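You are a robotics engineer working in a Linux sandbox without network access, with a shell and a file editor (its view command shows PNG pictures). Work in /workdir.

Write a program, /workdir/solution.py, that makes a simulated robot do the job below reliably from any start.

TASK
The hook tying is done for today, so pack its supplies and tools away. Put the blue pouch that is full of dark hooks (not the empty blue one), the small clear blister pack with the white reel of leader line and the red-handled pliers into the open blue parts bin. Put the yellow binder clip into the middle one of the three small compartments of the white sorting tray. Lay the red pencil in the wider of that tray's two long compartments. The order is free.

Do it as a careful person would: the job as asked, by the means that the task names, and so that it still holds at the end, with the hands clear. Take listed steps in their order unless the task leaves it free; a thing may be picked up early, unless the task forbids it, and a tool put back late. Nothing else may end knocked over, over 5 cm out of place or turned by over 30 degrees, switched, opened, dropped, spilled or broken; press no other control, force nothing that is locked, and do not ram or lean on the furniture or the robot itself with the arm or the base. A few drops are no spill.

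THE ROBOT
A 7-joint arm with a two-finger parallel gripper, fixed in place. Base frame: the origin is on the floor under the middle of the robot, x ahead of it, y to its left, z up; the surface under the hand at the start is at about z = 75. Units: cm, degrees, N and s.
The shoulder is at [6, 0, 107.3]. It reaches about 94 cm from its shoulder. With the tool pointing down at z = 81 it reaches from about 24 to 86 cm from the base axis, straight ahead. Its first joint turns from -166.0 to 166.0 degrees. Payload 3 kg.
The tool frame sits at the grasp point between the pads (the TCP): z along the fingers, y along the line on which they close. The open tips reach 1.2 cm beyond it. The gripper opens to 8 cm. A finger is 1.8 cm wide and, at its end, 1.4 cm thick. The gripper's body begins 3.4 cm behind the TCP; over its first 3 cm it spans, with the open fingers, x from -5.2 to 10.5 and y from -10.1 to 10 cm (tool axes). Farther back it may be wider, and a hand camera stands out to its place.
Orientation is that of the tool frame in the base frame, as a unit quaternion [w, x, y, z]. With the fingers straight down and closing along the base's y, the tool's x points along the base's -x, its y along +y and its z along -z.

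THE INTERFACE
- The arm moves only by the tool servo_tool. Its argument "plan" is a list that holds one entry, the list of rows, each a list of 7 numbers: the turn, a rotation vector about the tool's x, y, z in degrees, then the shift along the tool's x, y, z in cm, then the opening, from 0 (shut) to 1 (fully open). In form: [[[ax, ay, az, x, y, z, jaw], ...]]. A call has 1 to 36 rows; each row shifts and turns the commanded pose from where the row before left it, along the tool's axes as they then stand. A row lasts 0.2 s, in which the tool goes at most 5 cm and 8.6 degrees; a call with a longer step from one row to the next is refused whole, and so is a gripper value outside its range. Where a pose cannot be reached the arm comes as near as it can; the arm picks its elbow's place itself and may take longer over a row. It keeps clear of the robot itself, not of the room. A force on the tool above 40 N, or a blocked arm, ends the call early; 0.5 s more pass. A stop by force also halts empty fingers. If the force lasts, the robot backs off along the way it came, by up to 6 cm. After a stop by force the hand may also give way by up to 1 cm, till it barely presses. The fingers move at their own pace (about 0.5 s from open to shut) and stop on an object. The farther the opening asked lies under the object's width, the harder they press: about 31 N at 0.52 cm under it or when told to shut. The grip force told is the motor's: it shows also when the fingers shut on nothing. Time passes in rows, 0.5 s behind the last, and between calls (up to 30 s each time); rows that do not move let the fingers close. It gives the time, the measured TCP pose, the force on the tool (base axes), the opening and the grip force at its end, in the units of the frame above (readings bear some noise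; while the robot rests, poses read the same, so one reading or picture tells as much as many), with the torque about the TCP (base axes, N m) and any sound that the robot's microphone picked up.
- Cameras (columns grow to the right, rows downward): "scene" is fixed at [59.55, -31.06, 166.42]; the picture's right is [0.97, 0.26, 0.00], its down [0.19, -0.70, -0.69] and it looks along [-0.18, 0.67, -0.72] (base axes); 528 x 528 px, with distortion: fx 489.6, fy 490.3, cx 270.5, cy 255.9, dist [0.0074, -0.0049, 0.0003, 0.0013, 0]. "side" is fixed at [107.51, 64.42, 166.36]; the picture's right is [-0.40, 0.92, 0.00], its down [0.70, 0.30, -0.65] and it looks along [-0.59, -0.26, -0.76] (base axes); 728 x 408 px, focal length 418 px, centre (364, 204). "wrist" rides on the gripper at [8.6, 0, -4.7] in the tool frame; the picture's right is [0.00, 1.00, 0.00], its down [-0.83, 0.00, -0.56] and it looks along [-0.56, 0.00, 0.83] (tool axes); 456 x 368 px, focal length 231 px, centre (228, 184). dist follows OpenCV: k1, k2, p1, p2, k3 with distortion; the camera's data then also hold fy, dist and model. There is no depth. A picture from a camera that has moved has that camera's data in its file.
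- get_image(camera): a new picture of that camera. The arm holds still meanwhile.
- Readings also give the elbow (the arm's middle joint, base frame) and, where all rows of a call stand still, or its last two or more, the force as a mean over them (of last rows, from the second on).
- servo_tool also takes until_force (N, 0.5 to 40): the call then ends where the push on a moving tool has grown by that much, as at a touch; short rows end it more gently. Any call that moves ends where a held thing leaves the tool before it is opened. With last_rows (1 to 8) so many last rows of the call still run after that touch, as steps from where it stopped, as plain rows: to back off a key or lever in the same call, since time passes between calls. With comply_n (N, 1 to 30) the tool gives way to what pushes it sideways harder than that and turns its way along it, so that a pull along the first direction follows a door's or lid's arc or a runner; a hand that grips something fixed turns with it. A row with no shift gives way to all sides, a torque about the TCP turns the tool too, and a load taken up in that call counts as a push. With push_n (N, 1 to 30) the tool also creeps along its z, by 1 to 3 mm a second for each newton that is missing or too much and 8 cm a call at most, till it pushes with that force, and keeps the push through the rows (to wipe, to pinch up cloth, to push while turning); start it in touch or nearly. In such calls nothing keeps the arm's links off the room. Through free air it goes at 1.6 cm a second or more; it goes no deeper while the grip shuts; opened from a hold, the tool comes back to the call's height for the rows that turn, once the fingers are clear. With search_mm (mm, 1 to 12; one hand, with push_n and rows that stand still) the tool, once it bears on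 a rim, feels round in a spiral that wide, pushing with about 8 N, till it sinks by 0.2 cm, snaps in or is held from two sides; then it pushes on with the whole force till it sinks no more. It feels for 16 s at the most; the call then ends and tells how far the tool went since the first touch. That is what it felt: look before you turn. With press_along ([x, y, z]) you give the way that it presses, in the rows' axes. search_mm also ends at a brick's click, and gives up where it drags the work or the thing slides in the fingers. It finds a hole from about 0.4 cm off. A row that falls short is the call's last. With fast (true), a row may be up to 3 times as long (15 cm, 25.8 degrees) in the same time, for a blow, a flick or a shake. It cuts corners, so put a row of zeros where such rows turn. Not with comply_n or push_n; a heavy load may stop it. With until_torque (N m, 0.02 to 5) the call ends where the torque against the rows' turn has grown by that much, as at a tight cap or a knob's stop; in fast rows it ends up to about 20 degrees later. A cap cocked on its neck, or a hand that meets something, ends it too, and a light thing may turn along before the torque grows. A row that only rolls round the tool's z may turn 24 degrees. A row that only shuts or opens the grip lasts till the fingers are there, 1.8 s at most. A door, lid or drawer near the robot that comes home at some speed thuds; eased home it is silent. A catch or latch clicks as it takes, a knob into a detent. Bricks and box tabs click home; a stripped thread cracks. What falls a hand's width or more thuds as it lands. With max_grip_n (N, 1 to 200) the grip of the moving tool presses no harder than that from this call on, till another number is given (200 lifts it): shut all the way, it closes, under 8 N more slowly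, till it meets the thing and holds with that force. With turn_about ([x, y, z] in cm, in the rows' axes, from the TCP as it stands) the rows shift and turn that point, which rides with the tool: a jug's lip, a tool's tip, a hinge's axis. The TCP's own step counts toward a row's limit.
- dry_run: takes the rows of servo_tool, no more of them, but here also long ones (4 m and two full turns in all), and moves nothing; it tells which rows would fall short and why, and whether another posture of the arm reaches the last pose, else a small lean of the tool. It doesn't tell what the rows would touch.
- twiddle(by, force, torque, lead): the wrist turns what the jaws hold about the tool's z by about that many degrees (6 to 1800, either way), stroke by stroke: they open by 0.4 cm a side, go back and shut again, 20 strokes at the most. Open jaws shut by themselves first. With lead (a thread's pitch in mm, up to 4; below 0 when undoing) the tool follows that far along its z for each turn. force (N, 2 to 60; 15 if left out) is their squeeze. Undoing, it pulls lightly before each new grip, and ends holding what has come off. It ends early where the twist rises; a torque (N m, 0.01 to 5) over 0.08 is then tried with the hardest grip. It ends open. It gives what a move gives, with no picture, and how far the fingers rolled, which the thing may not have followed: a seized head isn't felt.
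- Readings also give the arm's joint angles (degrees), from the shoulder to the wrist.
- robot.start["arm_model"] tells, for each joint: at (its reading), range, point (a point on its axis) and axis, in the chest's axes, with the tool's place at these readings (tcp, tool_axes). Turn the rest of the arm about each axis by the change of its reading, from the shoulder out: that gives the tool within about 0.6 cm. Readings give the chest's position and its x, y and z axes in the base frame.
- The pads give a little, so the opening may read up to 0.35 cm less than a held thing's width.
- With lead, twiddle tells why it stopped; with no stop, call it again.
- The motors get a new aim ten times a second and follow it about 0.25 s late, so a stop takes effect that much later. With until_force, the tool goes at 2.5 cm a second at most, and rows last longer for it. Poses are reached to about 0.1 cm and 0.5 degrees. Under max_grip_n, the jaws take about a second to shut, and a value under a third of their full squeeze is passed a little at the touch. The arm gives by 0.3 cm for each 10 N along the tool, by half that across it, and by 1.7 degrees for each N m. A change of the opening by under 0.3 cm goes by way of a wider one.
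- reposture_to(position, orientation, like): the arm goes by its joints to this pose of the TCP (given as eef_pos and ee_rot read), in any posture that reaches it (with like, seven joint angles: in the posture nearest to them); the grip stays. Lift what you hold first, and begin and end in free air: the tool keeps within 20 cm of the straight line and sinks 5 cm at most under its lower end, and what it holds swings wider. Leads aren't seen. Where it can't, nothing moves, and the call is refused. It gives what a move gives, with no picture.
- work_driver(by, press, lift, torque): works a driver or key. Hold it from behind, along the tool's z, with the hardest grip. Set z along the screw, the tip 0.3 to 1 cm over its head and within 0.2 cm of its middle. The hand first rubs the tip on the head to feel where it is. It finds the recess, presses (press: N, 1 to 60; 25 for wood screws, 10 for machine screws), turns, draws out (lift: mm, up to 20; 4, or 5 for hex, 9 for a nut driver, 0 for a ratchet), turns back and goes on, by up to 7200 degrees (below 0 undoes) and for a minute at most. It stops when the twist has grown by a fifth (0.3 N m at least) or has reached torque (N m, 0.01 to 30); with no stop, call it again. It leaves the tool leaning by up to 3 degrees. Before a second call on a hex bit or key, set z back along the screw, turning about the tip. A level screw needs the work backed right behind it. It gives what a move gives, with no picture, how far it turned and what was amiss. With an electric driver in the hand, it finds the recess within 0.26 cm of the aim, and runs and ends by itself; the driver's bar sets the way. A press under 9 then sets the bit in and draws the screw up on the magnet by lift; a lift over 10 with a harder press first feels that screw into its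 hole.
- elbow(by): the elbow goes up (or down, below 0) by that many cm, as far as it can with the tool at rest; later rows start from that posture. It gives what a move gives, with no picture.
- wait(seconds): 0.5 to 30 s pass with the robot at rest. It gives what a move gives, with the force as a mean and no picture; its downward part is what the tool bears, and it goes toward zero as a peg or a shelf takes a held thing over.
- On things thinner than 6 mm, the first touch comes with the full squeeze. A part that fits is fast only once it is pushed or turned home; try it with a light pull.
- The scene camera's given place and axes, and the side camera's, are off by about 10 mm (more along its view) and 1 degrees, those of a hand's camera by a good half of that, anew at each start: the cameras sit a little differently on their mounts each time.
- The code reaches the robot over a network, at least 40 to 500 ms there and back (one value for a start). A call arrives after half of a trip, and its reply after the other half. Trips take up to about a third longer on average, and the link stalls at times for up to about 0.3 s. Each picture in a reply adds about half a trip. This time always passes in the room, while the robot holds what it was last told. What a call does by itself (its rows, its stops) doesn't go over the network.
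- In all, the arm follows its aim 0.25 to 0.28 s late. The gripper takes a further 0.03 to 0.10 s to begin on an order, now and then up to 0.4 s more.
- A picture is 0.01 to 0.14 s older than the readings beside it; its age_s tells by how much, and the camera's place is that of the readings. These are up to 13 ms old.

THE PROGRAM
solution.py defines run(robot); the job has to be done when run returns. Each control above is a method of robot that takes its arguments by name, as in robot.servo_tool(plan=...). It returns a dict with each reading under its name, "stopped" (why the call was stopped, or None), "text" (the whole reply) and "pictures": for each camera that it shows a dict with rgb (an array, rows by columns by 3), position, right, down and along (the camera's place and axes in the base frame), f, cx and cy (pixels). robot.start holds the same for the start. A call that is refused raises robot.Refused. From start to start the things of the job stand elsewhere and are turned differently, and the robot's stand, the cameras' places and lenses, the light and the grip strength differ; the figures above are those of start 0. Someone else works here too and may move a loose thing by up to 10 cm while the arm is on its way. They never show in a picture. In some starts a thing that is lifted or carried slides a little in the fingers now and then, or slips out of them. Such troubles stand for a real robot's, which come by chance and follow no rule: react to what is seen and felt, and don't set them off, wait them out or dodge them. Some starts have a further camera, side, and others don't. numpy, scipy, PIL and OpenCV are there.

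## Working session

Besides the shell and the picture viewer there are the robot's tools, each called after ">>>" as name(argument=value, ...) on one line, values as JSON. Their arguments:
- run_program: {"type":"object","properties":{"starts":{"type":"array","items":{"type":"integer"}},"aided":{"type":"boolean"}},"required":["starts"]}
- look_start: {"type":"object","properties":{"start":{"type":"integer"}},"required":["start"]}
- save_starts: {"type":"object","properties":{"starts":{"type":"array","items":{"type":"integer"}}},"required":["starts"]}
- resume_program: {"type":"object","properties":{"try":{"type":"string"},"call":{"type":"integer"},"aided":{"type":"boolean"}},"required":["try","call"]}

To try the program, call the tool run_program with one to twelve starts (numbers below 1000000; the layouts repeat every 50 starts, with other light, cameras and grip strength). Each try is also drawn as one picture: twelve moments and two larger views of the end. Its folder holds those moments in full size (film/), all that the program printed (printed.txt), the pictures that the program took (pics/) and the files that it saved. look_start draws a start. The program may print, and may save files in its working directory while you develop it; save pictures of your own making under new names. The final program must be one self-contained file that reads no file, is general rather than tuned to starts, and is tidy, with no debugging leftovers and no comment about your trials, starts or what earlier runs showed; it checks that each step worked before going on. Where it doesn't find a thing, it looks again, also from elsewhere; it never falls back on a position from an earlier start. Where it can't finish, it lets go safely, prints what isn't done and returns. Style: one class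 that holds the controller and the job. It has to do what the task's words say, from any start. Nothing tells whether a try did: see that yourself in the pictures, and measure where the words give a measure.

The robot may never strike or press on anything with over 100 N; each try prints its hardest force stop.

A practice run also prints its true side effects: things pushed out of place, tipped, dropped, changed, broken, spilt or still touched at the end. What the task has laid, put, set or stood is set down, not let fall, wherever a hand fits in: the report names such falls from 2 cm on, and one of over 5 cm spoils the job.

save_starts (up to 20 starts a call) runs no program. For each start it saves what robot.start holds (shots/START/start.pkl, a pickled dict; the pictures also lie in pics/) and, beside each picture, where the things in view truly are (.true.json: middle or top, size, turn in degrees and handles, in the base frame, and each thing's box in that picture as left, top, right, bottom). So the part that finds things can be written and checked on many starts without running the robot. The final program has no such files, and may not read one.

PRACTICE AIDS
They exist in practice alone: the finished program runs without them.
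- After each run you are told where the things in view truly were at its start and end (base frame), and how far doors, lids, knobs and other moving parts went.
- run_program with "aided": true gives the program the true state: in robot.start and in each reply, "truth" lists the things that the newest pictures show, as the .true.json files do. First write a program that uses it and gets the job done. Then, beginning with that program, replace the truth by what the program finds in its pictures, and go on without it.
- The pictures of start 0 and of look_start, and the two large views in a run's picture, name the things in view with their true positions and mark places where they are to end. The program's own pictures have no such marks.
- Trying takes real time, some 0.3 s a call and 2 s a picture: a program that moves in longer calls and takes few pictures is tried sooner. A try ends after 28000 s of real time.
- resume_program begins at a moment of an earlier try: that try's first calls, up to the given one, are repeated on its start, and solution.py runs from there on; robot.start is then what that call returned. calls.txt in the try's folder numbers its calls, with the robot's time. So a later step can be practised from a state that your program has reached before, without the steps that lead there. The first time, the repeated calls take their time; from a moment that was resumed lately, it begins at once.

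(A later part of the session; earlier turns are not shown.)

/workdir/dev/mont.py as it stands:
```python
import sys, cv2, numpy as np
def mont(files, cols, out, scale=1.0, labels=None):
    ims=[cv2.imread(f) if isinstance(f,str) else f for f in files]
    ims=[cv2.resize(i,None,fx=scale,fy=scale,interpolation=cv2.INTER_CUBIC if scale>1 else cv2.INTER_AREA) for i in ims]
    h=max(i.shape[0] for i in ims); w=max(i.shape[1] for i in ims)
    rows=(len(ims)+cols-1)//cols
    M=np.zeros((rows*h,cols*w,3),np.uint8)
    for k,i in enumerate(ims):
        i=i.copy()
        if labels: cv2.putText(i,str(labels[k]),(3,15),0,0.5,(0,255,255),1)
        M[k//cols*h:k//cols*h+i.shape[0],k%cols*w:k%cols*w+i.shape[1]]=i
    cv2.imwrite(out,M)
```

```bash
cd /workdir && sed -n 820,1260p dev/main.py
```

```text
        elif name == 'pouch':
            headings, pitches = dict.fromkeys(range(0, 360, 15), 0), (0, 8, 16)
            rolls = {0: 0, 6: 12, -6: 12}
        elif name == 'clip':
            openings, rolls = {4.6: 0, 3.6: 4}, {0: 0, 6: 3, -6: 3}
        else:
            spots, twists = {-6: 0, 6: 0, -4: 3, 4: 3, 0: 9}, (0, 15, -15, 30, -30, 45, -45)
            openings, pitches, rolls = {2.6: 0}, (0, 10, 20, 28, 35, -10), {0: 0, 6: 12, -6: 12}
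        for x, heading, twist, opening, pitch, roll in itertools.product(
                spots, headings, twists, openings, pitches, rolls):
            grip = SimpleNamespace(x=x, heading=heading, twist=twist, pitch=pitch, roll=roll,
                                   opening=opening, blocked=False)
            failed = [old for old in self.tried[name]
                      if abs(old.x - x) <= (2 if old.blocked and name == 'pencil' else 0)]
            repeats = any(abs(wrap(2 * (heading + twist - old.heading - old.twist))) <= 90 if old.blocked
                          else (old.heading, old.twist) == (heading, twist) for old in failed)
            cost = (spots[x] + headings[heading] + openings[opening] + rolls[roll]
                    + abs(twist) / 5 + abs(pitch) / 6 + 4 * len(failed))
            if name == 'pencil':
                cost += 0.5 * (x * (heading - 90) > 0) + abs(twist) * (abs(pitch) + 4 * abs(roll)) / 80
                grip.opening += abs(twist) / 25
            if self.sound(name, grip) and not repeats:
                yield cost, grip

    def resting(self, name):
        """A thing's pose, at the height of the table or of the part of the tray that it lies on."""
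        pose = self.where[name]
        x0, x1, y0, y1, _ = BLOCKS[name][0]
        under = to_base(lattice(0.7 * x0, 0.7 * x1, 0.5 * y0, 0.5 * y1, 0, 0, 0.2), pose)
        tray = np.array([(*self.where['tray'], *block) for block in BLOCKS['tray']])
        return np.array([*pose[:2], self.ground(under, tray, 0.0).max(), pose[3]])

    def grip_pose(self, grip, pose):
        """The tool's pose for a grip on a thing, with the fingertips on what the thing rests on."""
        rot = self.hand(pose[3] + grip.heading + grip.twist, grip.pitch, grip.roll)
        pos = to_base((grip.x, 0, 0), pose) - 0.75 * rot[:, 2]
        pos[2] = pose[2] - (np.vstack(self.finger_points(grip.opening)) @ rot[2]).min()
        return pos, rot

    def load_of(self, name, grip):
        """Points of a thing in the tool's frame, once the fingers have squared it up."""
        if name == 'pouch':
            return lattice(-5.0, 5.0, -3.5, 3.5, 0.0, 6.0, 1.8) @ spin(1, grip.pitch)
        square = SimpleNamespace(**{**vars(grip), 'twist': 0})
        pos, rot = self.grip_pose(square, np.zeros(4))
        points = np.vstack([lattice(x0, x1, y0, y1, z, z, 1.0)
                            for x0, x1, y0, y1, top in BLOCKS[name] for z in (0, top)])
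        return (points - pos) @ rot

    def clear_grips(self, name, pose):
        """The (cost, grip) that are in reach and keep clear of all else, for a thing in some pose."""
        blocks = self.obstacles(name)
        for cost, grip in self.grips(name):
            pos, rot = self.grip_pose(grip, pose)
            if not self.reachable(pos, rot, HOVER):
                continue
            fingers = np.vstack(self.finger_points(grip.opening))
            points = np.vstack([self.body + (0, 0, 0.4), fingers])
            cramp = next((cramp for margin, cramp in ((2.0, 0), (1.1, 3), (0.5, 9))
                          if self.lowest(pos, rot, points, blocks, margin) < pos[2] + 0.3), None)
            if cramp is None:
                continue
            if grip.twist and self.lowest(pos, rot, self.load_of(name, grip), blocks, 0.2) > pos[2] + 1.0:
                if name != 'pencil' or abs(grip.twist) > 15:
                    continue
                cost += 6
            if name == 'pencil':
                under = self.sample(self.close_view, fingers[fingers[:, 2] == TIP] @ rot.T + pos)
                cost += 8 * ramp(under[:, LIGHT].mean(), 0.03, 0.2)
            yield cost + cramp + max(0.0, 1.5 - self.spare_reach(pos, rot)), grip

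    def choose_grip(self, name):
        """The best clear grip that allows putting the thing away, or None."""
        useless = set()
        for _, grip in sorted(self.clear_grips(name, self.resting(name)), key=first):
            hold = (grip.x, grip.heading, grip.pitch, grip.roll)
            if hold not in useless and self.choose_place(name, grip) is not None:
                return grip
            useless.add(hold)
        return None

    def pushes(self, name):
        """Ways to shift a thing: a spot for the fingertips and their moves, each with how far it takes
        the thing's point there along. All are in the thing's frame."""
        moves = [spin(2, angle)[:, 0] * length for angle in range(0, 360, 15) for length in (1.5, 3.0, 5.0)]
        for spot in TOP_SPOTS.get(name, ()):
            follows = 0.3 if name in SIDE_SPOTS else 0.8
            yield np.array([*spot, 0.15]), [(move, move * follows) for move in moves]
        for x, y in {(x, side * y) for x, y in SIDE_SPOTS.get(name, ()) for side in (1, -1)}:
            inward = np.array([0, -np.sign(y), 0] if abs(y) > 2 else [-np.sign(x), 0, 0])
            spot = np.array([x, y, 0.3 * height_of(name) - 0.1]) - inward * self.splay(x) * (name == 'pliers')
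            least = 0.99 if name == 'pencil' else 0.85
            yield spot, [(move, move * (1 - 0.7 / np.linalg.norm(move))) for move in moves
                         if move @ inward > least * np.linalg.norm(move)]

    def pushed(self, name, pose, spot, slide):
        """A thing's pose after a point of it has slid. The pencil rolls more than it turns."""
        turn = np.cross(spot, slide)[2] / (GYRATION[name] ** 2 + spot @ spot)
        return np.r_[to_base(slide - np.cross((0, 0, turn), spot), pose), pose[3] + np.degrees(turn)]

    def crowding(self, name, pose, after):
        """How bad a shift is: what the thing bumps into, and how cramped, far or off the cloth it ends."""
        blocks = self.obstacles(name)
        outline = np.vstack([lattice(*block[:4], 0, 0, 0.8) for block in BLOCKS[name]])
        way = [to_base(outline, pose + part * (after - pose)) for part in (0.3, 0.6, 1.0)]
        bumps = sum(np.maximum(self.ground(at, blocks, 0.0) - pose[2], 0).mean() for at in way)
        room = way[-1][::4]
        if name in SIDE_SPOTS:
            room = np.vstack([room, to_base(lattice(0, 0, -10, 10, 0, 0, 1.0), after)])
        near = sum(np.maximum(self.ground(room, blocks, margin) - pose[2], 0).mean() for margin in range(8))
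        itself = np.array([(*pose, *block) for block in BLOCKS[name]])
        light = self.sample(self.close_view, way[-1])[:, LIGHT] * (self.ground(way[-1], itself, 0.6) == TABLE)
        return 10 * bumps + 30 * light.mean(), near + max(0.0, span_to(after) - 75)

    def choose_push(self, name):
        """The tool's pose with the shut fingertips at a thing, and the shift that best opens a grip."""
        pose, blocks = self.resting(name), self.obstacles(name)
        points = np.vstack([self.body, *self.finger_points(0.0)])
        hands = [self.hand(yaw, pitch) for pitch in (0, -15, 20, -25, 40) for yaw in range(0, 360, 20)]

        def clear(pos, rot):
            return (self.reachable(pos, rot, HOVER)
                    and self.lowest(pos, rot, points, blocks, 0.4) < pos[2] + 0.4 * height_of(name))

        options = []
        for spot, moves in self.pushes(name):
            starts = [(to_base(spot + (0, 0, 0.9 * abs(rot[2, 0])), pose) - TIP * rot[:, 2], rot)
                      for rot in hands]
            starts = [start for start in starts if clear(*start)]
            for move, slide in moves if starts else ():
                after = self.pushed(name, pose, spot, slide)
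                harm, cramp = self.crowding(name, pose, after)
                options.append((harm + cramp, harm, after, spin(2, pose[3]) @ move, starts))
        best = []
        for cost, harm, after, shift, starts in sorted(options, key=first):
            start = next((start for start in starts if clear(start[0] + shift, start[1])), None)
            if start is not None and len(best) < 20:
                ease = [grip_cost for grip_cost, _ in self.clear_grips(name, after)]
                best.append((cost + 3 * harm + np.mean(sorted(ease + [40.0] * 4)[:4]), *start, shift))
        if not best:
            raise RuntimeError(f'there is no room to get at the {name}')
        return min(best, key=first)[1:]

    def choose_place(self, name, grip):
        """The tool's pose that brings a held thing lowest into its compartment, or None."""
        container, (x0, x1, y0, y1) = GOALS[name]
        home, blocks, load = self.where[container], self.obstacles(name), self.load_of(name, grip)
        width, play = HOLDS[name]
        points = np.vstack([self.body, *self.finger_points(np.mean(width) + play),
                            load if name != 'pouch' else np.empty((0, 3))])
        if container == 'bin':
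            shifts = list(itertools.product((0, 1.3, -1.3), (-0.5, -2.5)))
            leans = itertools.product((0, 10, -10, 20, -20), (0, 10, -10))
        else:
            shifts = [(0, 0)]
            leans = itertools.product((0, 5, -5, 9, -9, 12, -12, 20), {0, -grip.roll})
        best = (np.inf,)
        for heading, (pitch, roll) in itertools.product((0, 90, 180, 270), leans):
            rot = self.hand(home[3] + heading, grip.pitch + pitch, grip.roll + roll)
            spread = load @ rot.T @ spin(2, home[3])
            low, high = spread.min(0), spread.max(0)
            for shift in shifts:
                at = np.array([(x0 + x1) / 2 + shift[0], (y0 + y1) / 2 + shift[1], 8.0]) - (low + high) / 2
                room = min(*(at + low)[:2] - (x0, y0), *(x1, y1) - (at + high)[:2])
                pos = to_base(at, home)
                if room < 0.6 or self.spare_reach(pos, rot) < -2:
                    continue
                margin = 0.4 if container == 'tray' else 0.7
                pos[2] = self.lowest(pos, rot, points, blocks, margin) + 0.4 * margin
                cost = (pos[2] + spread[:, 2].mean() + (abs(pitch) + abs(roll)) / (40 if name == 'pencil' else 8)
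                        + 0.5 * np.hypot(*shift) / 1.3 * (name != 'pack') + max(0.0, 1.8 - room)
                        + 0.004 * abs(self.state_of(pos, rot)[5] - bearing(pos) - 45))
                if (cost < best[0] and pos[2] < TABLE + height_of(container) + 2
                        and self.reachable(pos, rot, 10.0)):
                    best = (cost, pos, rot)
        return best[1:] or None

    # ------------------------------------------------------------------ the job

    def confirm(self, name):
        """A picture that shows a thing still lying where it was found."""
        view, pose = self.snap(), self.where[name]
        score, now = self.refine(name, [view], pose, if_hidden=1.0)
        if score < 0.6 * SURE[name] or np.hypot(*(now - pose)[:2]) > 2.5 or abs(now[3] - pose[3]) > 15:
            raise RuntimeError(f'the {name} did not stay in place')
        return view

    def pick(self, name, grip):
        """Comes down on a thing, making sure on the way that it is still there, and lifts it."""
        pos, rot = self.grip_pose(grip, self.resting(name))
        self.jaw = grip.opening
        self.travel(pos + (0, 0, HOVER), rot)
        self.where[name] = self.refine(name, [self.close_view, self.confirm(name)], self.where[name])[1]
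        pos, rot = self.grip_pose(grip, self.resting(name))
        pos[2] += CLEARANCE[name]
        self.taken_from = (pos, rot)
        self.move(pos + (0, 0, 3.3), rot, speed=10.0)
        self.confirm(name)
        self.tried[name].append(grip)
        swings = name == 'pencil' and grip.twist
        squeeze = GENTLE if name == 'pouch' or swings else FIRM
        self.close_on(name, pos, squeeze)
        if name != 'pouch' and self.pos[2] > pos[2] + 0.3:
            self.set_jaw(self.gap + 1.0)
            self.close_on(name, pos, squeeze)
        self.load = self.load_of(name, grip)
        pos, rot = self.aim
        lift = [pos + (0, 0, 0.8), pos + (0, 0, 2.0) + self.way_out()]
        self.follow([self.state_of(at, rot) for at in lift], speed=4.0)
        if swings:
            self.set_jaw(0.0, max_grip_n=FIRM)
        if name == 'pouch':
            self.rise(6.0, speed=6.0)
            self.covered = self.snap().maps[..., BLUE] > 0.3
        self.check_hold(name)
        self.tried[name].clear()

    def close_on(self, name, pos, squeeze):
        """Feels its way down the last stretch to a grip and shuts the fingers."""
        touched = (self.move(pos + (0, 0, 0.9), until_force=TOUCH)
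                   or self.move(pos, speed=1.0, until_force=TOUCH))
        short = self.pos[2] - pos[2]
        landed = short > (3.5 if name == 'pouch' else 0.8)
        self.tried[name][-1].blocked = landed or (name == 'pencil' and short > 0.25)
        if landed:
            raise RuntimeError(f'a finger landed on something beside the {name}')
        if name == 'pouch':
            self.press()
            self.crumpled = True
        elif touched:
            self.rise(CLEARANCE[name])
        elif not -0.04 < short < 0.06:
            self.rise(-short, until_force=TOUCH)
        self.set_jaw(0.0, max_grip_n=squeeze)
        self.check_hold(name)

    def way_out(self):
        """The shift that takes a load lying close beside a container out from under its rim."""
        for container, size in RIMS.items():
            pose = self.where[container]
            local = to_local(self.load @ self.rot.T + self.pos, pose)[:, :2]
            beyond = np.abs(local) - size
            nearest = beyond.max(1).argmin()
            axis = beyond[nearest].argmax()
            if beyond[nearest, axis] < 1.2 and (np.abs(local.mean(0)) > size).any():
                return spin(2, pose[3])[:, axis] * np.sign(local[nearest, axis]) * (2.2 - beyond[nearest, axis])
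        return np.zeros(3)

    def push_free(self, name):
        """Pushes or draws a thing a little way out of a place that leaves no room for a grip."""
        self.tried[name].clear()
        self.pushes_made[name] += 1
        pos, rot, shift = self.choose_push(name)
        self.jaw = 0.0
        self.travel(pos + (0, 0, HOVER), rot)
        self.move(pos + (0, 0, 3.3), speed=10.0)
        if self.move(pos, speed=1.5, until_force=TOUCH):
            self.press()
        self.move(self.aim[0] + shift, speed=1.5, until_force=3 * PRESS)
        self.rise(2.0, speed=4.0)
        self.where[name][:2] += shift[:2] / 2

    def check_hold(self, name):
        least, most = HOLDS[name][0]
        if not least < self.gap < most:
            raise RuntimeError(f'no proper hold on the {name}')

    def deliver(self, name, grip):
        """Carries the held thing to its container, checks that this is still there and sets it down inside."""
        container = GOALS[name][0]
        rim = TABLE + height_of(container)
        pos, rot = self.choose_place(name, grip)
        load = self.load
        hover = max(rim + 6.0, rim + 2.0 - (load @ rot[2]).min())
        self.travel(np.array([*pos[:2], hover]), rot, skip=name)
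        _, seen, found = self.edges(container, self.snap(), self.where[container], 0.5)
        if seen.sum() > 8 and found.sum() < 0.65 * seen.sum():
            raise RuntimeError(f'the {container} did not stay in place')
        self.check_hold(name)
        if self.move(pos, rot, speed=2.5, until_force=TOUCH):
            if self.pos[2] > max(rim - 1.0, pos[2] + 1.0):
                raise RuntimeError(f'something keeps the {name} from going in')
            self.rise(0.2)
        self.check_hold(name)
        self.let_go(name)
        self.where[name] = np.array([*(pos + rot @ load.mean(0))[:2], TABLE, 0.0])
        self.move(np.array([*pos[:2], hover]), speed=10.0)

    def let_go(self, name):
        self.load, self.covered = np.empty((0, 3)), None
        self.set_jaw(self.gap + HOLDS[name][1])

    def is_home(self, name, pose):
        """Whether a pose puts a thing's main part inside its compartment."""
        container, (x0, x1, y0, y1) = GOALS[name]
        half = {'pencil': 7.0, 'clip': 0.7}.get(name, 0.0)
        ends = to_local(to_base(lattice(-half, half, 0, 0, 0, 0, 7.0), pose), self.where[container])[:, :2]
        return bool(((ends > (x0 + 0.1, y0 + 0.1)) & (ends < (x1 - 0.1, y1 - 0.1))).all())

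    def shows_inside(self, name, view):
        """Whether a view of its container shows a thing in its compartment."""
        container, (x0, x1, y0, y1) = GOALS[name]
        if container == 'tray':
            score, pose = self.match(name, view, self.where[container], 11, TABLE + 0.4)
            return score > 0.35 and self.is_home(name, pose)
        colour, width, area = SIGNS[name]
        u, v = np.meshgrid(np.arange(x0, x1, 0.2), np.arange(y0, y1, 0.2))
        floor = self.sample(view, to_base(np.dstack([u, v, np.full(u.shape, 2.0)]), self.where[container]))
        disc = cv2.getStructuringElement(cv2.MORPH_ELLIPSE, (round(width / 0.2),) * 2)
        return cv2.morphologyEx(floor[..., colour].copy(), cv2.MORPH_OPEN, disc).sum() * 0.2 ** 2 > area

    def lies_in_place(self, name):
        """Looks into the container, if need be from other sides too, for the thing in its compartment."""
        container, (x0, x1, y0, y1) = GOALS[name]
        self.jaw = FULL_GAP
        yaw = None
        for tilt in (CAMERA_TILT, 26, CAMERA_TILT):
            middle = to_base(((x0 + x1) / 2, (y0 + y1) / 2, 0), self.where[container])
            view = self.look_at(middle, 34 if container == 'bin' else 26, tilt, yaw)
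            fitting, pose = self.match(container, view, self.where[container], 12)
            if fitting > 0.6:
                self.where[container] = pose
                if self.shows_inside(name, view):
                    return True
            yaw = self.other_side(middle, 70)
        return False

    def put_back(self, name):
        pos, rot = self.taken_from
        self.rise(3.0, speed=5.0)
        self.travel(pos + (0, 0, 5.0), rot, skip=name)
        self.move(pos + (0, 0, 0.2), speed=2.0, until_force=TOUCH)

    def recover(self, name):
        """After a failed step: sets down what is still held, and lifts the open hand clear."""
        self.overview = []
        if len(self.load):
            self.set_jaw(0.0)
            if self.gap > HOLDS[name][0][0]:
                self.attempt(self.put_back, name)
            else:
                back = self.where[name][:2] - self.pos[:2]
                self.where[name][:2] = self.pos[:2] + back * 8.0 / max(np.hypot(*back), 8.0)
        if self.jaw == 0:
            self.let_go(name)
        self.attempt(self.rise, 6.0)
        self.jaw = FULL_GAP

    def transfer(self, name):
        grip = self.choose_grip(name)
        if grip is None:
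            self.push_free(name)
            return False
        self.pick(name, grip)
        self.deliver(name, grip)
        return True

    def pack_away(self, name):
        """Tries till a thing is seen in its compartment; tells if it is."""
        for _ in range(ATTEMPTS):
            if not self.find(name) or self.is_home(name, self.where[name]):
                break
            if not self.attempt(self.transfer, name):
                self.recover(name)
                self.require(GOALS[name][0])
            elif self.lies_in_place(name):
                return True
        return self.lies_in_place(name)

    def attempt(self, step, *arguments):
        """Runs a step; if it meets trouble, says so and gives False."""
        try:
            return step(*arguments)
        except self.troubles as trouble:
            print(f'Trouble: {trouble}')
            return False

    def do_job(self):
        if self.attempt(self.survey) or self.attempt(self.survey):
            for name in [*GOALS] * 2:
                if name not in self.packed and self.attempt(self.pack_away, name):
                    self.packed.add(name)
        yaw = self.state_of(*self.aim)[5]
        self.attempt(self.travel, polar(50, bearing(self.pos), TABLE + 35), self.hand(yaw))
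        missing = [name for name in GOALS if name not in self.packed]
        print('Not put away: ' + ', '.join(missing) if missing else 'Everything is put away.')


def run(robot):
    Packer(robot).do_job()
```

```bash
cd /workdir && ls runs/032_start63 runs/032_start63/film && cat runs/032_start63/printed.txt | tail -20; sed -n 105,130p runs/032_start63/calls.txt | cut -c1-200
```

```text
runs/032_start63:
calls.txt
film
film.png
log.pkl
pics
printed.txt
solution.py
trace.txt

runs/032_start63/film:
00_0s.png
01_16s.png
02_39s.png
03_76s.png
04_98s.png
05_120s.png
06_144s.png
07_177s.png
08_214s.png
09_257s.png
10_309s.png
11_366s.png
Trouble: the tray did not stay in place
Everything is put away.
105 251.9 s servo_tool
106 252.1 s get_image
107 256.5 s servo_tool
108 257.9 s servo_tool
109 259.4 s servo_tool
110 261.4 s servo_tool
111 264.0 s servo_tool
112 264.2 s get_image
113 269.3 s servo_tool
114 269.5 s get_image
115 275.4 s servo_tool
116 275.7 s get_image
117 278.2 s servo_tool
118 278.4 s get_image
119 280.5 s servo_tool
120 282.6 s servo_tool
121 284.0 s servo_tool
122 287.4 s servo_tool
123 289.2 s servo_tool
124 290.5 s servo_tool
125 297.1 s servo_tool
126 298.5 s elbow
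127 298.8 s get_image
128 300.3 s servo_tool
129 302.3 s servo_tool
130 308.4 s servo_tool
```

View /workdir/runs/032_start63/film.png

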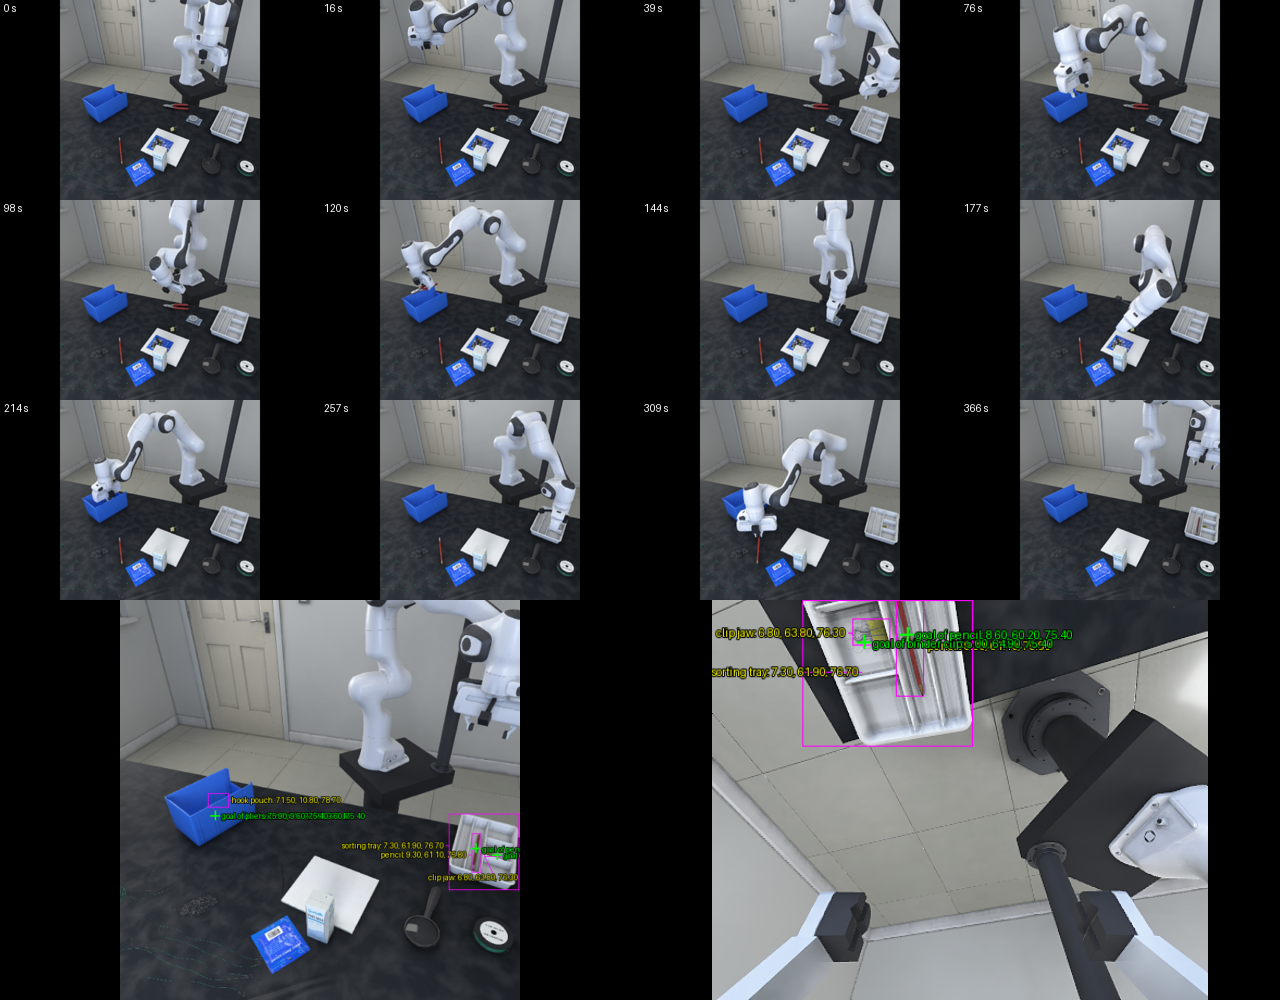

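```bash
cd /workdir && cat dev/sv2.py; ls runs/032_start63/pics | head -80 | tr '\n' ' '; python3 dev/sv2.py 3 1 032_start63:36-43
```

```text
import sys,glob,pickle,cv2,numpy as np; sys.path.insert(0,'/workdir/dev')
from mont import mont
# sv2.py cols scale run:idx,idx run:idx ...
ims=[];labs=[]
for a in sys.argv[3:]:
    r,ii=a.split(':'); L=pickle.load(open('/workdir/runs/'+r+'/log.pkl','rb'))
    for k in [k for a in ii.split(',') for k in (range(int(a.split('-')[0]),int(a.split('-')[1])+1) if '-' in a else [int(a)]) if k<len(L)]:
        ims.append(cv2.resize(L[k]['pic']['rgb'][...,::-1].copy(),(456,368))); labs.append(r.replace('start','')+' V%d'%k)
mont(ims,int(sys.argv[1]),'/workdir/dev/a.png',scale=float(sys.argv[2]),labels=labs)
000_scene.json 000_scene.png 000_side.json 000_side.png 000_wrist.json 000_wrist.png 003_wrist.json 003_wrist.png 005_wrist.json 005_wrist.png 008_wrist.json 008_wrist.png 010_wrist.json 010_wrist.png 011_scene.json 011_scene.png 012_side.json 012_side.png 015_wrist.json 015_wrist.png 019_wrist.json 019_wrist.png 022_wrist.json 022_wrist.png 025_wrist.json 025_wrist.png 028_wrist.json 028_wrist.png 030_wrist.json 030_wrist.png 033_wrist.json 033_wrist.png 035_wrist.json 035_wrist.png 038_wrist.json 038_wrist.png 041_wrist.json 041_wrist.png 043_wrist.json 043_wrist.png 046_wrist.json 046_wrist.png 048_wrist.json 048_wrist.png 051_wrist.json 051_wrist.png 059_wrist.json 059_wrist.png 065_wrist.json 065_wrist.png 068_wrist.json 068_wrist.png 070_wrist.json 070_wrist.png 072_wrist.json 072_wrist.png 081_wrist.json 081_wrist.png 087_wrist.json 087_wrist.png 090_wrist.json 090_wrist.png 092_wrist.json 092_wrist.png 094_wrist.json 094_wrist.png 103_wrist.json 103_wrist.png 105_wrist.json 105_wrist.png 111_wrist.json 111_wrist.png 113_wrist.json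 113_wrist.png 116_wrist.json 116_wrist.png 118_wrist.json 118_wrist.png 131_wrist.json 131_wrist.png 
```

View /workdir/dev/a.png

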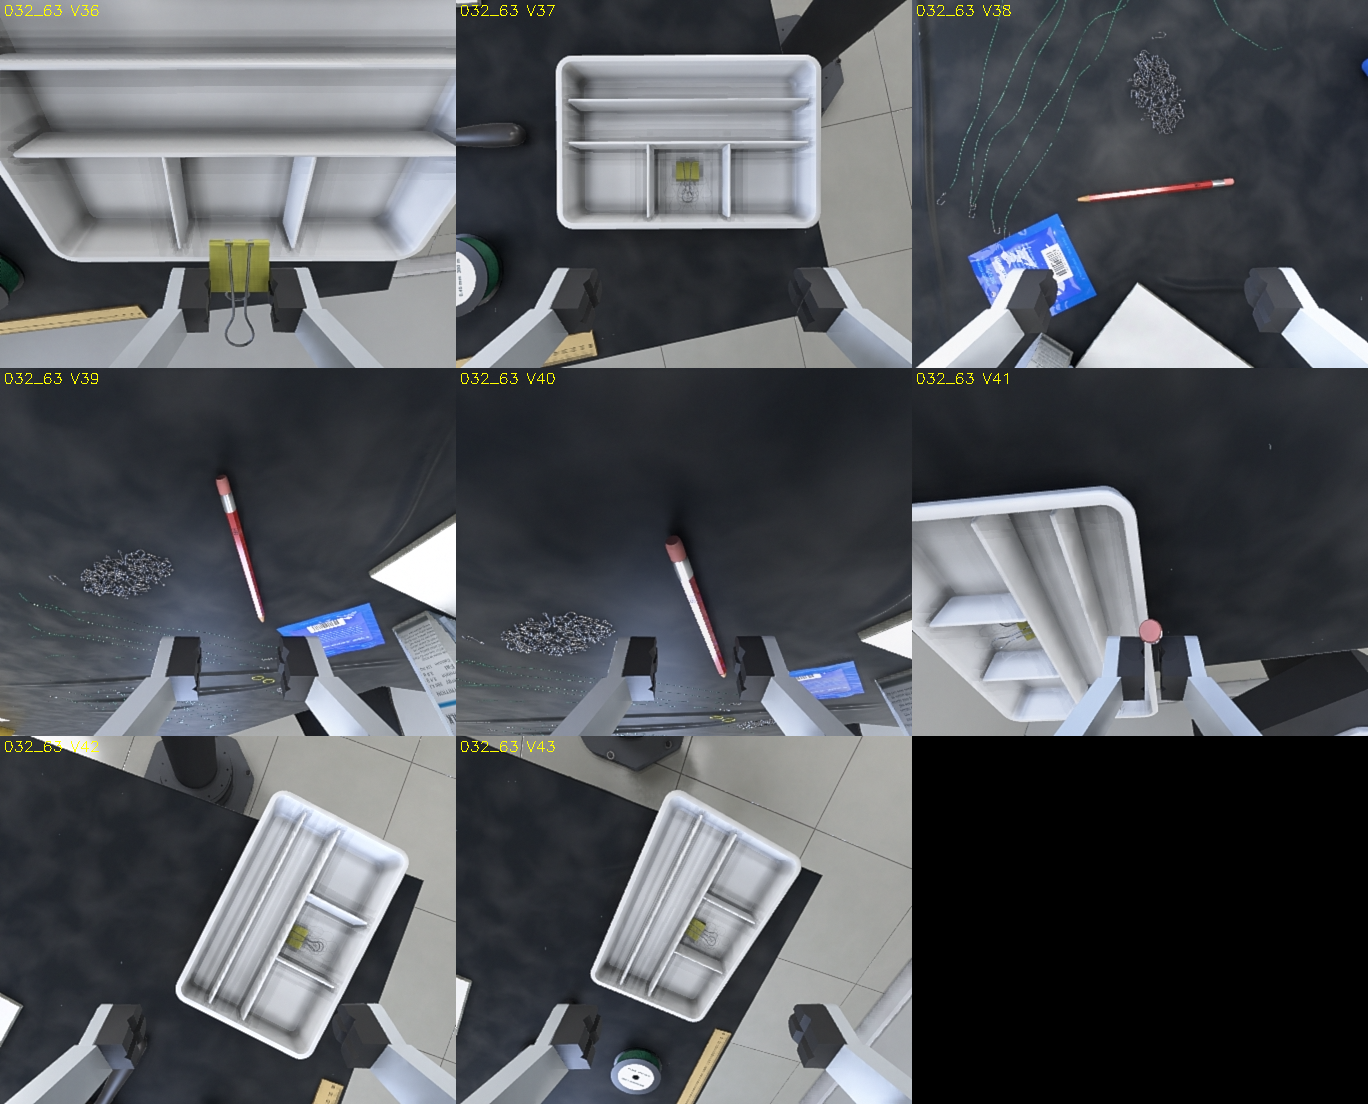

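```bash
cd /workdir && cat dev/trailer.py; python3 - <<'E'
import pickle
L=pickle.load(open('runs/032_start63/log.pkl','rb'))
print(L[41].keys())
print({k:v for k,v in L[41].items() if k!='pic'})
E
grep -n "#12[0-9]" runs/032_start63/trace.txt | cut -c1-260; for d in runs/02[5-9]* runs/03*; do grep -H "^> pick(pencil" $d/trace.txt | sed "s/{.x.: \(.*\), .heading.: \(.*\), .twist.: \(.*\), .pitch.: \(.*\), .roll.: \(.*\), .opening[^}]*}/<\1 h\2 t\3 p\4 r\5>/; s/runs.//; s/.trace.txt:> pick//"; done
```

```text
# ---- development logging
import pickle as _pk, time as _tm, traceback as _tb
np.set_printoptions(precision=2, suppress=True, linewidth=200)
_F = None; _LOG = []; _D = [0]
def _fmt(v):
    if isinstance(v, SimpleNamespace): return 'V%d' % v.id if hasattr(v, 'id') else str({k: x for k, x in vars(v).items()})
    if isinstance(v, np.ndarray): return 'R' if v.shape == (3, 3) else str(v)
    if isinstance(v, (list, tuple)): return '(' + ','.join(_fmt(x) for x in v) + ')'
    if isinstance(v, (float, np.floating)): return '%.2f' % v
    return str(v)
def _w(s): _F.write('  ' * _D[0] + s + '\n'); _F.flush()
def _wrap(name, pre=False):
    f = getattr(Packer, name)
    def g(self, *a, **k):
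        if pre: _w('> %s%s' % (name, _fmt(a)))
        _D[0] += pre
        try: r = f(self, *a, **k)
        except Exception as e:
            _D[0] -= pre; _w('! %s %r' % (name, e)); raise
        _D[0] -= pre
        if not pre or r is not None: _w('%s%s = %s' % (name, '' if pre else _fmt(a), _fmt(r)))
        return r
    setattr(Packer, name, g)
class _Robot:
    def __init__(s, r): s.r = r; s.start = r.start; s.Refused = r.Refused; s.n = 0
    def __getattr__(s, k):
        def call(**a):
            o = getattr(s.r, k)(**a); s.n += 1
            if k == 'get_image': s.last = o
            elif 'eef_pos' in o:
                snd = [l for l in o['text'].split('\n') if 'sound' in l or 'heard' in l or 'reach' in l]
                _w(('' if k == 'servo_tool' else k + ' ') + '#%d t%.0f p%s g%.2f F%s T%s q%s %s %s' % (s.n, o['time_s'], o['eef_pos'], o['finger_gap'], o['ft_force'], o['torque'], [int(a) for a in o['joint angles']], (o['stopped'] or '')[:60], snd or ''))
            return o
        return call
def run(robot):
    global _F
    _F = open('trace.txt', 'w'); rb = _Robot(robot); snap = Packer.snap
    def snap2(self, camera='wrist'):
        v = snap(self, camera); v.id = len(_LOG); pic = dict(rb.last['pictures'][camera])
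        _LOG.append(dict(pic=pic, cam=camera, p=self.pos.copy(), R=self.rot.copy(), gap=self.gap, load=self.load.copy(), mount=self.mount.copy(), truth=rb.last.get('truth'), tag='#%d' % rb.n, where=dict(self.where)))
        return v
    Packer.snap = snap2
    for n in TRACE_PRE: _wrap(n, True)
    for n in TRACE: _wrap(n)
    t0 = _tm.process_time(); P = Packer(rb)
    try: MAIN(P)
    except Exception: _w(_tb.format_exc()); print(_tb.format_exc()[-600:])
    _w('mount %s cpu %.0f' % (P.mount, _tm.process_time() - t0))
    _pk.dump(_LOG, open('log.pkl', 'wb'))
TRACE_PRE = ['push_free', 'find', 'pick', 'deliver', 'recover', 'lies_in_place', 'survey', 'sweep', 'choose_grip']
TRACE = ['fit_bin', 'choose_push', 'match', 'find_tall_things', 'choose_place', 'shows_inside']
def MAIN(P): P.do_job()
dict_keys(['pic', 'cam', 'p', 'R', 'gap', 'load', 'mount', 'truth', 'tag', 'where'])
{'cam': 'wrist', 'p': array([19.12, 59.88, 84.35]), 'R': array([[ 8.40708195e-01,  5.41301526e-01, -1.42263426e-02],
       [ 5.41237480e-01, -8.40828282e-01, -8.35407341e-03],
       [-1.64839839e-02, -6.76491810e-04, -9.99863901e-01]]), 'gap': 0.61, 'load': array([[  2.66972331,  -0.4       ,   0.91795003],
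       [  1.72868479,  -0.4       ,   1.08388051],
       [  0.78764627,  -0.4       ,   1.24981099],
       [ -0.15339225,  -0.4       ,   1.41574147],
       [ -1.09443077,  -0.4       ,   1.58167196],
       [ -2.03546928,  -0.4       ,   1.74760244],
       [ -2.9765078 ,  -0.4       ,   1.91353292],
       [ -3.91754632,  -0.4       ,   2.0794634 ],
       [ -4.85858484,  -0.4       ,   2.24539388],
       [ -5.79962336,  -0.4       ,   2.41132436],
       [ -6.74066188,  -0.4       ,   2.57725484],
       [ -7.6817004 ,  -0.4       ,   2.74318532],
       [ -8.62273892,  -0.4       ,   2.9091158 ],
       [ -9.56377744,  -0.4       ,   3.07504628],
       [-10.50481596,  -0.4       ,   3.24097676],
       [-11.44585448,  -0.4       ,   3.40690724],
       [-12.386893  ,  -0.4       ,   3.57283773],
       [-13.32793152,  -0.4       ,   3.73876821],
       [-14.26897004,  -0.4       ,   3.90469869],
       [  2.66972331,   0.4       ,   0.91795003],
       [  1.72868479,   0.4       ,   1.08388051],
       [  0.78764627,   0.4       ,   1.24981099],
       [ -0.15339225,   0.4       ,   1.41574147],
       [ -1.09443077,   0.4       ,   1.58167196],
       [ -2.03546928,   0.4       ,   1.74760244],
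       [ -2.9765078 ,   0.4       ,   1.91353292],
       [ -3.91754632,   0.4       ,   2.0794634 ],
       [ -4.85858484,   0.4       ,   2.24539388],
       [ -5.79962336,   0.4       ,   2.41132436],
       [ -6.74066188,   0.4       ,   2.57725484],
       [ -7.6817004 ,   0.4       ,   2.74318532],
       [ -8.62273892,   0.4       ,   2.9091158 ],
       [ -9.56377744,   0.4       ,   3.07504628],
       [-10.50481596,   0.4       ,   3.24097676],
       [-11.44585448,   0.4       ,   3.40690724],
       [-12.386893  ,   0.4       ,   3.57283773],
       [-13.32793152,   0.4       ,   3.73876821],
       [-14.26897004,   0.4       ,   3.90469869],
       [  2.53080477,  -0.4       ,   0.13010383],
       [  1.58976625,  -0.4       ,   0.29603431],
       [  0.64872773,  -0.4       ,   0.46196479],
       [ -0.29231079,  -0.4       ,   0.62789527],
       [ -1.23334931,  -0.4       ,   0.79382575],
       [ -2.17438783,  -0.4       ,   0.95975623],
       [ -3.11542635,  -0.4       ,   1.12568671],
       [ -4.05646487,  -0.4       ,   1.2916172 ],
       [ -4.99750339,  -0.4       ,   1.45754768],
       [ -5.93854191,  -0.4       ,   1.62347816],
       [ -6.87958042,  -0.4       ,   1.78940864],
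       [ -7.82061894,  -0.4       ,   1.95533912],
       [ -8.76165746,  -0.4       ,   2.1212696 ],
       [ -9.70269598,  -0.4       ,   2.28720008],
       [-10.6437345 ,  -0.4       ,   2.45313056],
       [-11.58477302,  -0.4       ,   2.61906104],
       [-12.52581154,  -0.4       ,   2.78499152],
       [-13.46685006,  -0.4       ,   2.950922  ],
       [-14.40788858,  -0.4       ,   3.11685249],
       [  2.53080477,   0.4       ,   0.13010383],
       [  1.58976625,   0.4       ,   0.29603431],
       [  0.64872773,   0.4       ,   0.46196479],
       [ -0.29231079,   0.4       ,   0.62789527],
       [ -1.23334931,   0.4       ,   0.79382575],
       [ -2.17438783,   0.4       ,   0.95975623],
       [ -3.11542635,   0.4       ,   1.12568671],
       [ -4.05646487,   0.4       ,   1.2916172 ],
       [ -4.99750339,   0.4       ,   1.45754768],
       [ -5.93854191,   0.4       ,   1.62347816],
       [ -6.87958042,   0.4       ,   1.78940864],
       [ -7.82061894,   0.4       ,   1.95533912],
       [ -8.76165746,   0.4       ,   2.1212696 ],
       [ -9.70269598,   0.4       ,   2.28720008],
       [-10.6437345 ,   0.4       ,   2.45313056],
       [-11.58477302,   0.4       ,   2.61906104],
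       [-12.52581154,   0.4       ,   2.78499152],
       [-13.46685006,   0.4       ,   2.950922  ],
       [-14.40788858,   0.4       ,   3.11685249]]), 'mount': array([-0.45638721, -0.12735946,  0.13677439,  0.38147406, -0.05937212,
       -0.05496428]), 'truth': [{'name': 'hook pouch', 'centre': [71.5, 10.8, 78.7], 'corners': [[73.7, 16.1, 75.7], [65.5, 10.3, 76.2], [70.3, 5.0, 81.3], [77.7, 9.2, 81.2]], 'top_z': 82.9}, {'name': 'blue bin', 'top': [75.9, 9.6, 75.4], 'size': [13.6, 22.1], 'yaw': -68.0}, {'name': 'leader line pack', 'centre': [74.3, 7.5, 77.8], 'size': [6.2, 8.8, 1.9], 'yaw': -157.0, 'tilt': 2, 'foot_top_z': [76.7, 78.9]}, {'name': 'binder clip', 'centre': [6.1, 64.6, 75.8], 'size': [4.3, 2.5, 1.9], 'yaw': 128.0, 'tilt': 15, 'foot_top_z': [74.3, 77.2]}, {'name': 'rig tray', 'top': [5.0, 64.9, 75.4], 'size': [7.1, 6.6], 'yaw': -142.0}, {'name': 'pliers', 'centre': [75.7, 8.9, 76.2], 'size': [17.3, 4.0, 1.6], 'yaw': 22.0, 'tilt': 1, 'foot_top_z': [75.2, 77.1], 'handles': [[71.7, 8.1, 76.1]]}, {'name': 'pencil', 'centre': [15.6, 57.1, 79.8], 'size': [17.2, 0.8, 0.8], 'yaw': -142.0, 'tilt': 34, 'foot_top_z': [74.8, 84.9]}, {'name': 'rig tray', 'top': [8.6, 60.2, 75.4], 'size': [23.2, 3.2], 'yaw': -142.0}, {'name': 'sorting tray', 'centre': [7.3, 61.9, 76.7], 'size': [26.0, 17.0, 3.5], 'yaw': -142.0, 'tilt': 0, 'foot_top_z': [75.0, 78.5]}, {'name': 'clip jaw', 'centre': [6.8, 63.8, 76.3], 'moves': 'turns', 'axis': [-0.79, -0.61, 0.0], 'pivot': [6.4, 64.3, 76.7], 'now': -0.0, 'shut_open': [0.0, 24.0]}, {'name': 'magnifying glass', 'centre': [36.8, 72.1, 75.9], 'size': [19.0, 8.3, 1.8], 'yaw': 35.0, 'tilt': 0, 'foot_top_z': [75.0, 76.8], 'handles': [[32.9, 69.4, 75.9]]}, {'name': 'spool of braid', 'centre': [26.9, 83.4, 76.1], 'size': [8.4, 8.4, 2.2], 'yaw':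 -53.0, 'tilt': 0, 'foot_top_z': [75.0, 77.2]}, {'name': 'foam board', 'centre': [54.7, 54.3, 75.3], 'size': [20.5, 18.2, 0.6], 'yaw': -54.0, 'tilt': 0, 'foot_top_z': [75.0, 75.6]}, {'name': 'long wooden rule', 'centre': [24.7, 96.9, 75.1], 'size': [41.0, 2.8, 0.3], 'yaw': 45.0, 'tilt': 0, 'foot_top_z': [75.0, 75.3]}, {'name': 'milk carton', 'centre': [62.4, 64.0, 81.2], 'size': [5.2, 5.7, 12.4], 'yaw': 40.0, 'tilt': 0, 'foot_top_z': [75.0, 87.4]}], 'tag': '#127', 'where': {'tray': array([ 13.15659705,  58.22481309,  75.09090662, 212.95679712]), 'bin': array([ 75.95138052,   9.7104229 ,  75.09247042, 292.30080517]), 'pliers': array([74.46626579,  9.06372226, 75.        ,  0.        ]), 'pack': array([74.20610605,  7.5747436 , 75.        ,  0.        ]), 'pouch': array([73.6353123 ,  8.74968561, 75.        ,  0.        ]), 'clip': array([11.12185388, 61.43606863, 75.        ,  0.        ]), 'pencil': array([77.29019982, 46.73545049, 74.95294163, 79.97945957]), 'empty pouch': array([72.16481848, 63.47265322, 75.        ,  0.        ])}}
158:  #120 t283 p[76.05, 40.93, 76.38] g3.23 F[1.2, -0.5, 0.2] T[-0.03, 0.02, 0.04] q[24, 72, 8, 49, -2, 50, -36]  
159:  #121 t284 p[76.11, 40.89, 76.36] g3.23 F[-1.0, -0.3, 0.7] T[0.02, -0.02, -0.02] q[24, 72, 8, 49, -2, 50, -36]  
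160:  #122 t287 p[76.11, 40.9, 76.38] g0.68 F[-0.1, 0.6, -0.3] T[0.03, 0.0, 0.01] q[24, 72, 8, 49, -2, 50, -36]  
161:  #123 t289 p[76.02, 40.91, 78.44] g0.68 F[-0.3, 0.7, 0.0] T[-0.01, 0.0, 0.03] q[24, 69, 8, 52, -2, 50, -36]  
162:  #124 t290 p[76.02, 40.92, 78.43] g0.61 F[-0.8, 0.7, 0.8] T[-0.01, -0.01, 0.02] q[24, 69, 8, 52, -2, 50, -36]  
165:  #125 t297 p[19.09, 59.86, 84.39] g0.61 F[1.3, -0.8, 0.1] T[-0.1, -0.02, 0.05] q[40, 37, 39, 111, -32, 43, -114]  
166:  elbow #126 t298 p[19.12, 59.88, 84.35] g0.61 F[0.6, -0.4, 0.4] T[0.0, 0.0, 0.0] q[56, 31, 21, 112, -16, 39, -124]  ['out of reach, approached as far as the arm can: row 1']
169:  #128 t300 p[19.13, 59.88, 84.34] g0.61 F[0.2, 0.3, 0.4] T[-0.01, -0.02, 0.03] q[56, 31, 21, 112, -16, 39, -124]  
170:  #129 t302 p[19.08, 59.83, 87.44] g0.61 F[0.6, 0.8, -0.5] T[0.01, 0.02, 0.0] q[55, 28, 23, 112, -15, 42, -125]  
025_start17(pencil,<-4 h0 t15 p20 r0>)
025_start20(pencil,<-4 h0 t45 p35 r0>)
025_start20(pencil,<6 h0 t30 p10 r0>)
025_start30(pencil,<6 h0 t-15 p35 r0>)
025_start31(pencil,<6 h0 t45 p0 r0>)
025_start32(pencil,<-6 h180 t0 p0 r0>)
025_start32(pencil,<-6 h180 t0 p0 r0>)
025_start32(pencil,<-6 h180 t0 p0 r0>)
025_start33(pencil,<6 h0 t0 p0 r0>)
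026_start17(pencil,<-4 h0 t15 p20 r0>)
026_start31(pencil,<6 h0 t45 p0 r0>)
026_start67(pencil,<-4 h0 t30 p20 r0>)
026_start67(pencil,<0 h0 t15 p10 r0>)
026_start70(pencil,<-4 h0 t45 p35 r0>)
026_start70(pencil,<6 h0 t15 p10 r6>)
026_start78(pencil,<6 h0 t15 p28 r0>)
026_start81(pencil,<0 h0 t45 p10 r0>)
027_start23(pencil,<6 h0 t0 p10 r0>)
027_start23(pencil,<-6 h180 t45 p0 r0>)
027_start23(pencil,<-6 h180 t0 p0 r0>)
027_start26(pencil,<-6 h180 t0 p0 r0>)
027_start26(pencil,<-4 h180 t0 p0 r0>)
027_start26(pencil,<-6 h0 t0 p0 r0>)
027_start26(pencil,<-4 h0 t0 p0 r0>)
027_start26(pencil,<6 h0 t0 p0 r0>)
027_start3(pencil,<-6 h180 t0 p0 r0>)
027_start3(pencil,<6 h0 t0 p0 r0>)
027_start3(pencil,<4 h0 t0 p0 r0>)
027_start3(pencil,<6 h180 t0 p0 r0>)
027_start3(pencil,<4 h180 t0 p0 r0>)
027_start3(pencil,<-4 h180 t0 p0 r0>)
027_start8(pencil,<-6 h180 t0 p0 r0>)
027_start8(pencil,<6 h0 t0 p0 r0>)
027_start8(pencil,<-6 h180 t0 p0 r0>)
028_start12(pencil,<6 h0 t0 p10 r0>)
028_start12(pencil,<-6 h180 t0 p0 r0>)
028_start23(pencil,<6 h0 t0 p10 r0>)
028_start23(pencil,<-6 h0 t0 p0 r0>)
028_start3(pencil,<-6 h180 t0 p0 r0>)
028_start3(pencil,<6 h0 t0 p0 r0>)
028_start3(pencil,<4 h0 t0 p0 r0>)
028_start3(pencil,<6 h180 t0 p0 r0>)
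028_start3(pencil,<0 h0 t0 p0 r0>)
028_start3(pencil,<4 h180 t0 p0 r0>)
028_start3(pencil,<0 h0 t-15 p0 r0>)
028_start3(pencil,<6 h0 t15 p0 r0>)
028_start3(pencil,<4 h0 t15 p0 r0>)
028_start3(pencil,<-4 h180 t0 p-10 r0>)
028_start30(pencil,<6 h180 t0 p-10 r0>)
028_start30(pencil,<6 h0 t0 p0 r0>)
029_start17(pencil,<-4 h0 t15 p20 r0>)
029_start17(pencil,<-6 h180 t0 p0 r0>)
029_start20(pencil,<4 h0 t45 p20 r6>)
029_start20(pencil,<4 h0 t30 p20 r6>)
029_start20(pencil,<0 h0 t30 p28 r6>)
029_start20(pencil,<0 h0 t45 p28 r6>)
029_start20(pencil,<6 h0 t30 p10 r6>)
029_start20(pencil,<4 h0 t15 p20 r6>)
029_start20(pencil,<4 h0 t0 p20 r6>)
029_start24(pencil,<6 h0 t30 p28 r0>)
029_start30(pencil,<6 h0 t-15 p35 r-6>)
029_start31(pencil,<6 h0 t45 p0 r0>)
030_start20(pencil,<6 h0 t0 p10 r0>)
030_start24(pencil,<6 h180 t0 p0 r0>)
030_start67(pencil,<6 h0 t45 p0 r0>)
030_start70(pencil,<6 h0 t0 p10 r0>)
030_start74(pencil,<6 h0 t15 p20 r0>)
030_start80(pencil,<6 h0 t-15 p35 r0>)
031_start51(pencil,<6 h0 t0 p0 r0>)
031_start51(pencil,<-6 h180 t0 p0 r0>)
031_start52(pencil,<6 h0 t0 p0 r0>)
031_start54(pencil,<6 h0 t0 p0 r0>)
031_start54(pencil,<-6 h0 t0 p0 r0>)
031_start55(pencil,<-6 h180 t0 p0 r0>)
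031_start55(pencil,<-4 h180 t0 p0 r0>)
031_start55(pencil,<-6 h0 t0 p0 r0>)
031_start55(pencil,<6 h180 t0 p28 r0>)
031_start56(pencil,<-6 h180 t0 p0 r0>)
031_start57(pencil,<6 h0 t0 p0 r0>)
031_start59(pencil,<-6 h180 t0 p0 r0>)
031_start60(pencil,<-6 h180 t0 p0 r0>)
031_start60(pencil,<-6 h180 t0 p0 r0>)
032_start61(pencil,<-6 h180 t0 p0 r0>)
032_start61(pencil,<-6 h180 t0 p0 r0>)
032_start62(pencil,<6 h0 t0 p10 r0>)
032_start62(pencil,<6 h0 t0 p0 r0>)
032_start63(pencil,<-6 h0 t-15 p-10 r0>)
032_start63(pencil,<-6 h0 t0 p-10 r0>)
032_start64(pencil,<6 h0 t0 p0 r0>)
032_start65(pencil,<6 h0 t0 p0 r0>)
032_start66(pencil,<-6 h180 t0 p0 r0>)
032_start68(pencil,<-6 h180 t0 p0 r0>)
032_start69(pencil,<-6 h180 t0 p0 r0>)
```

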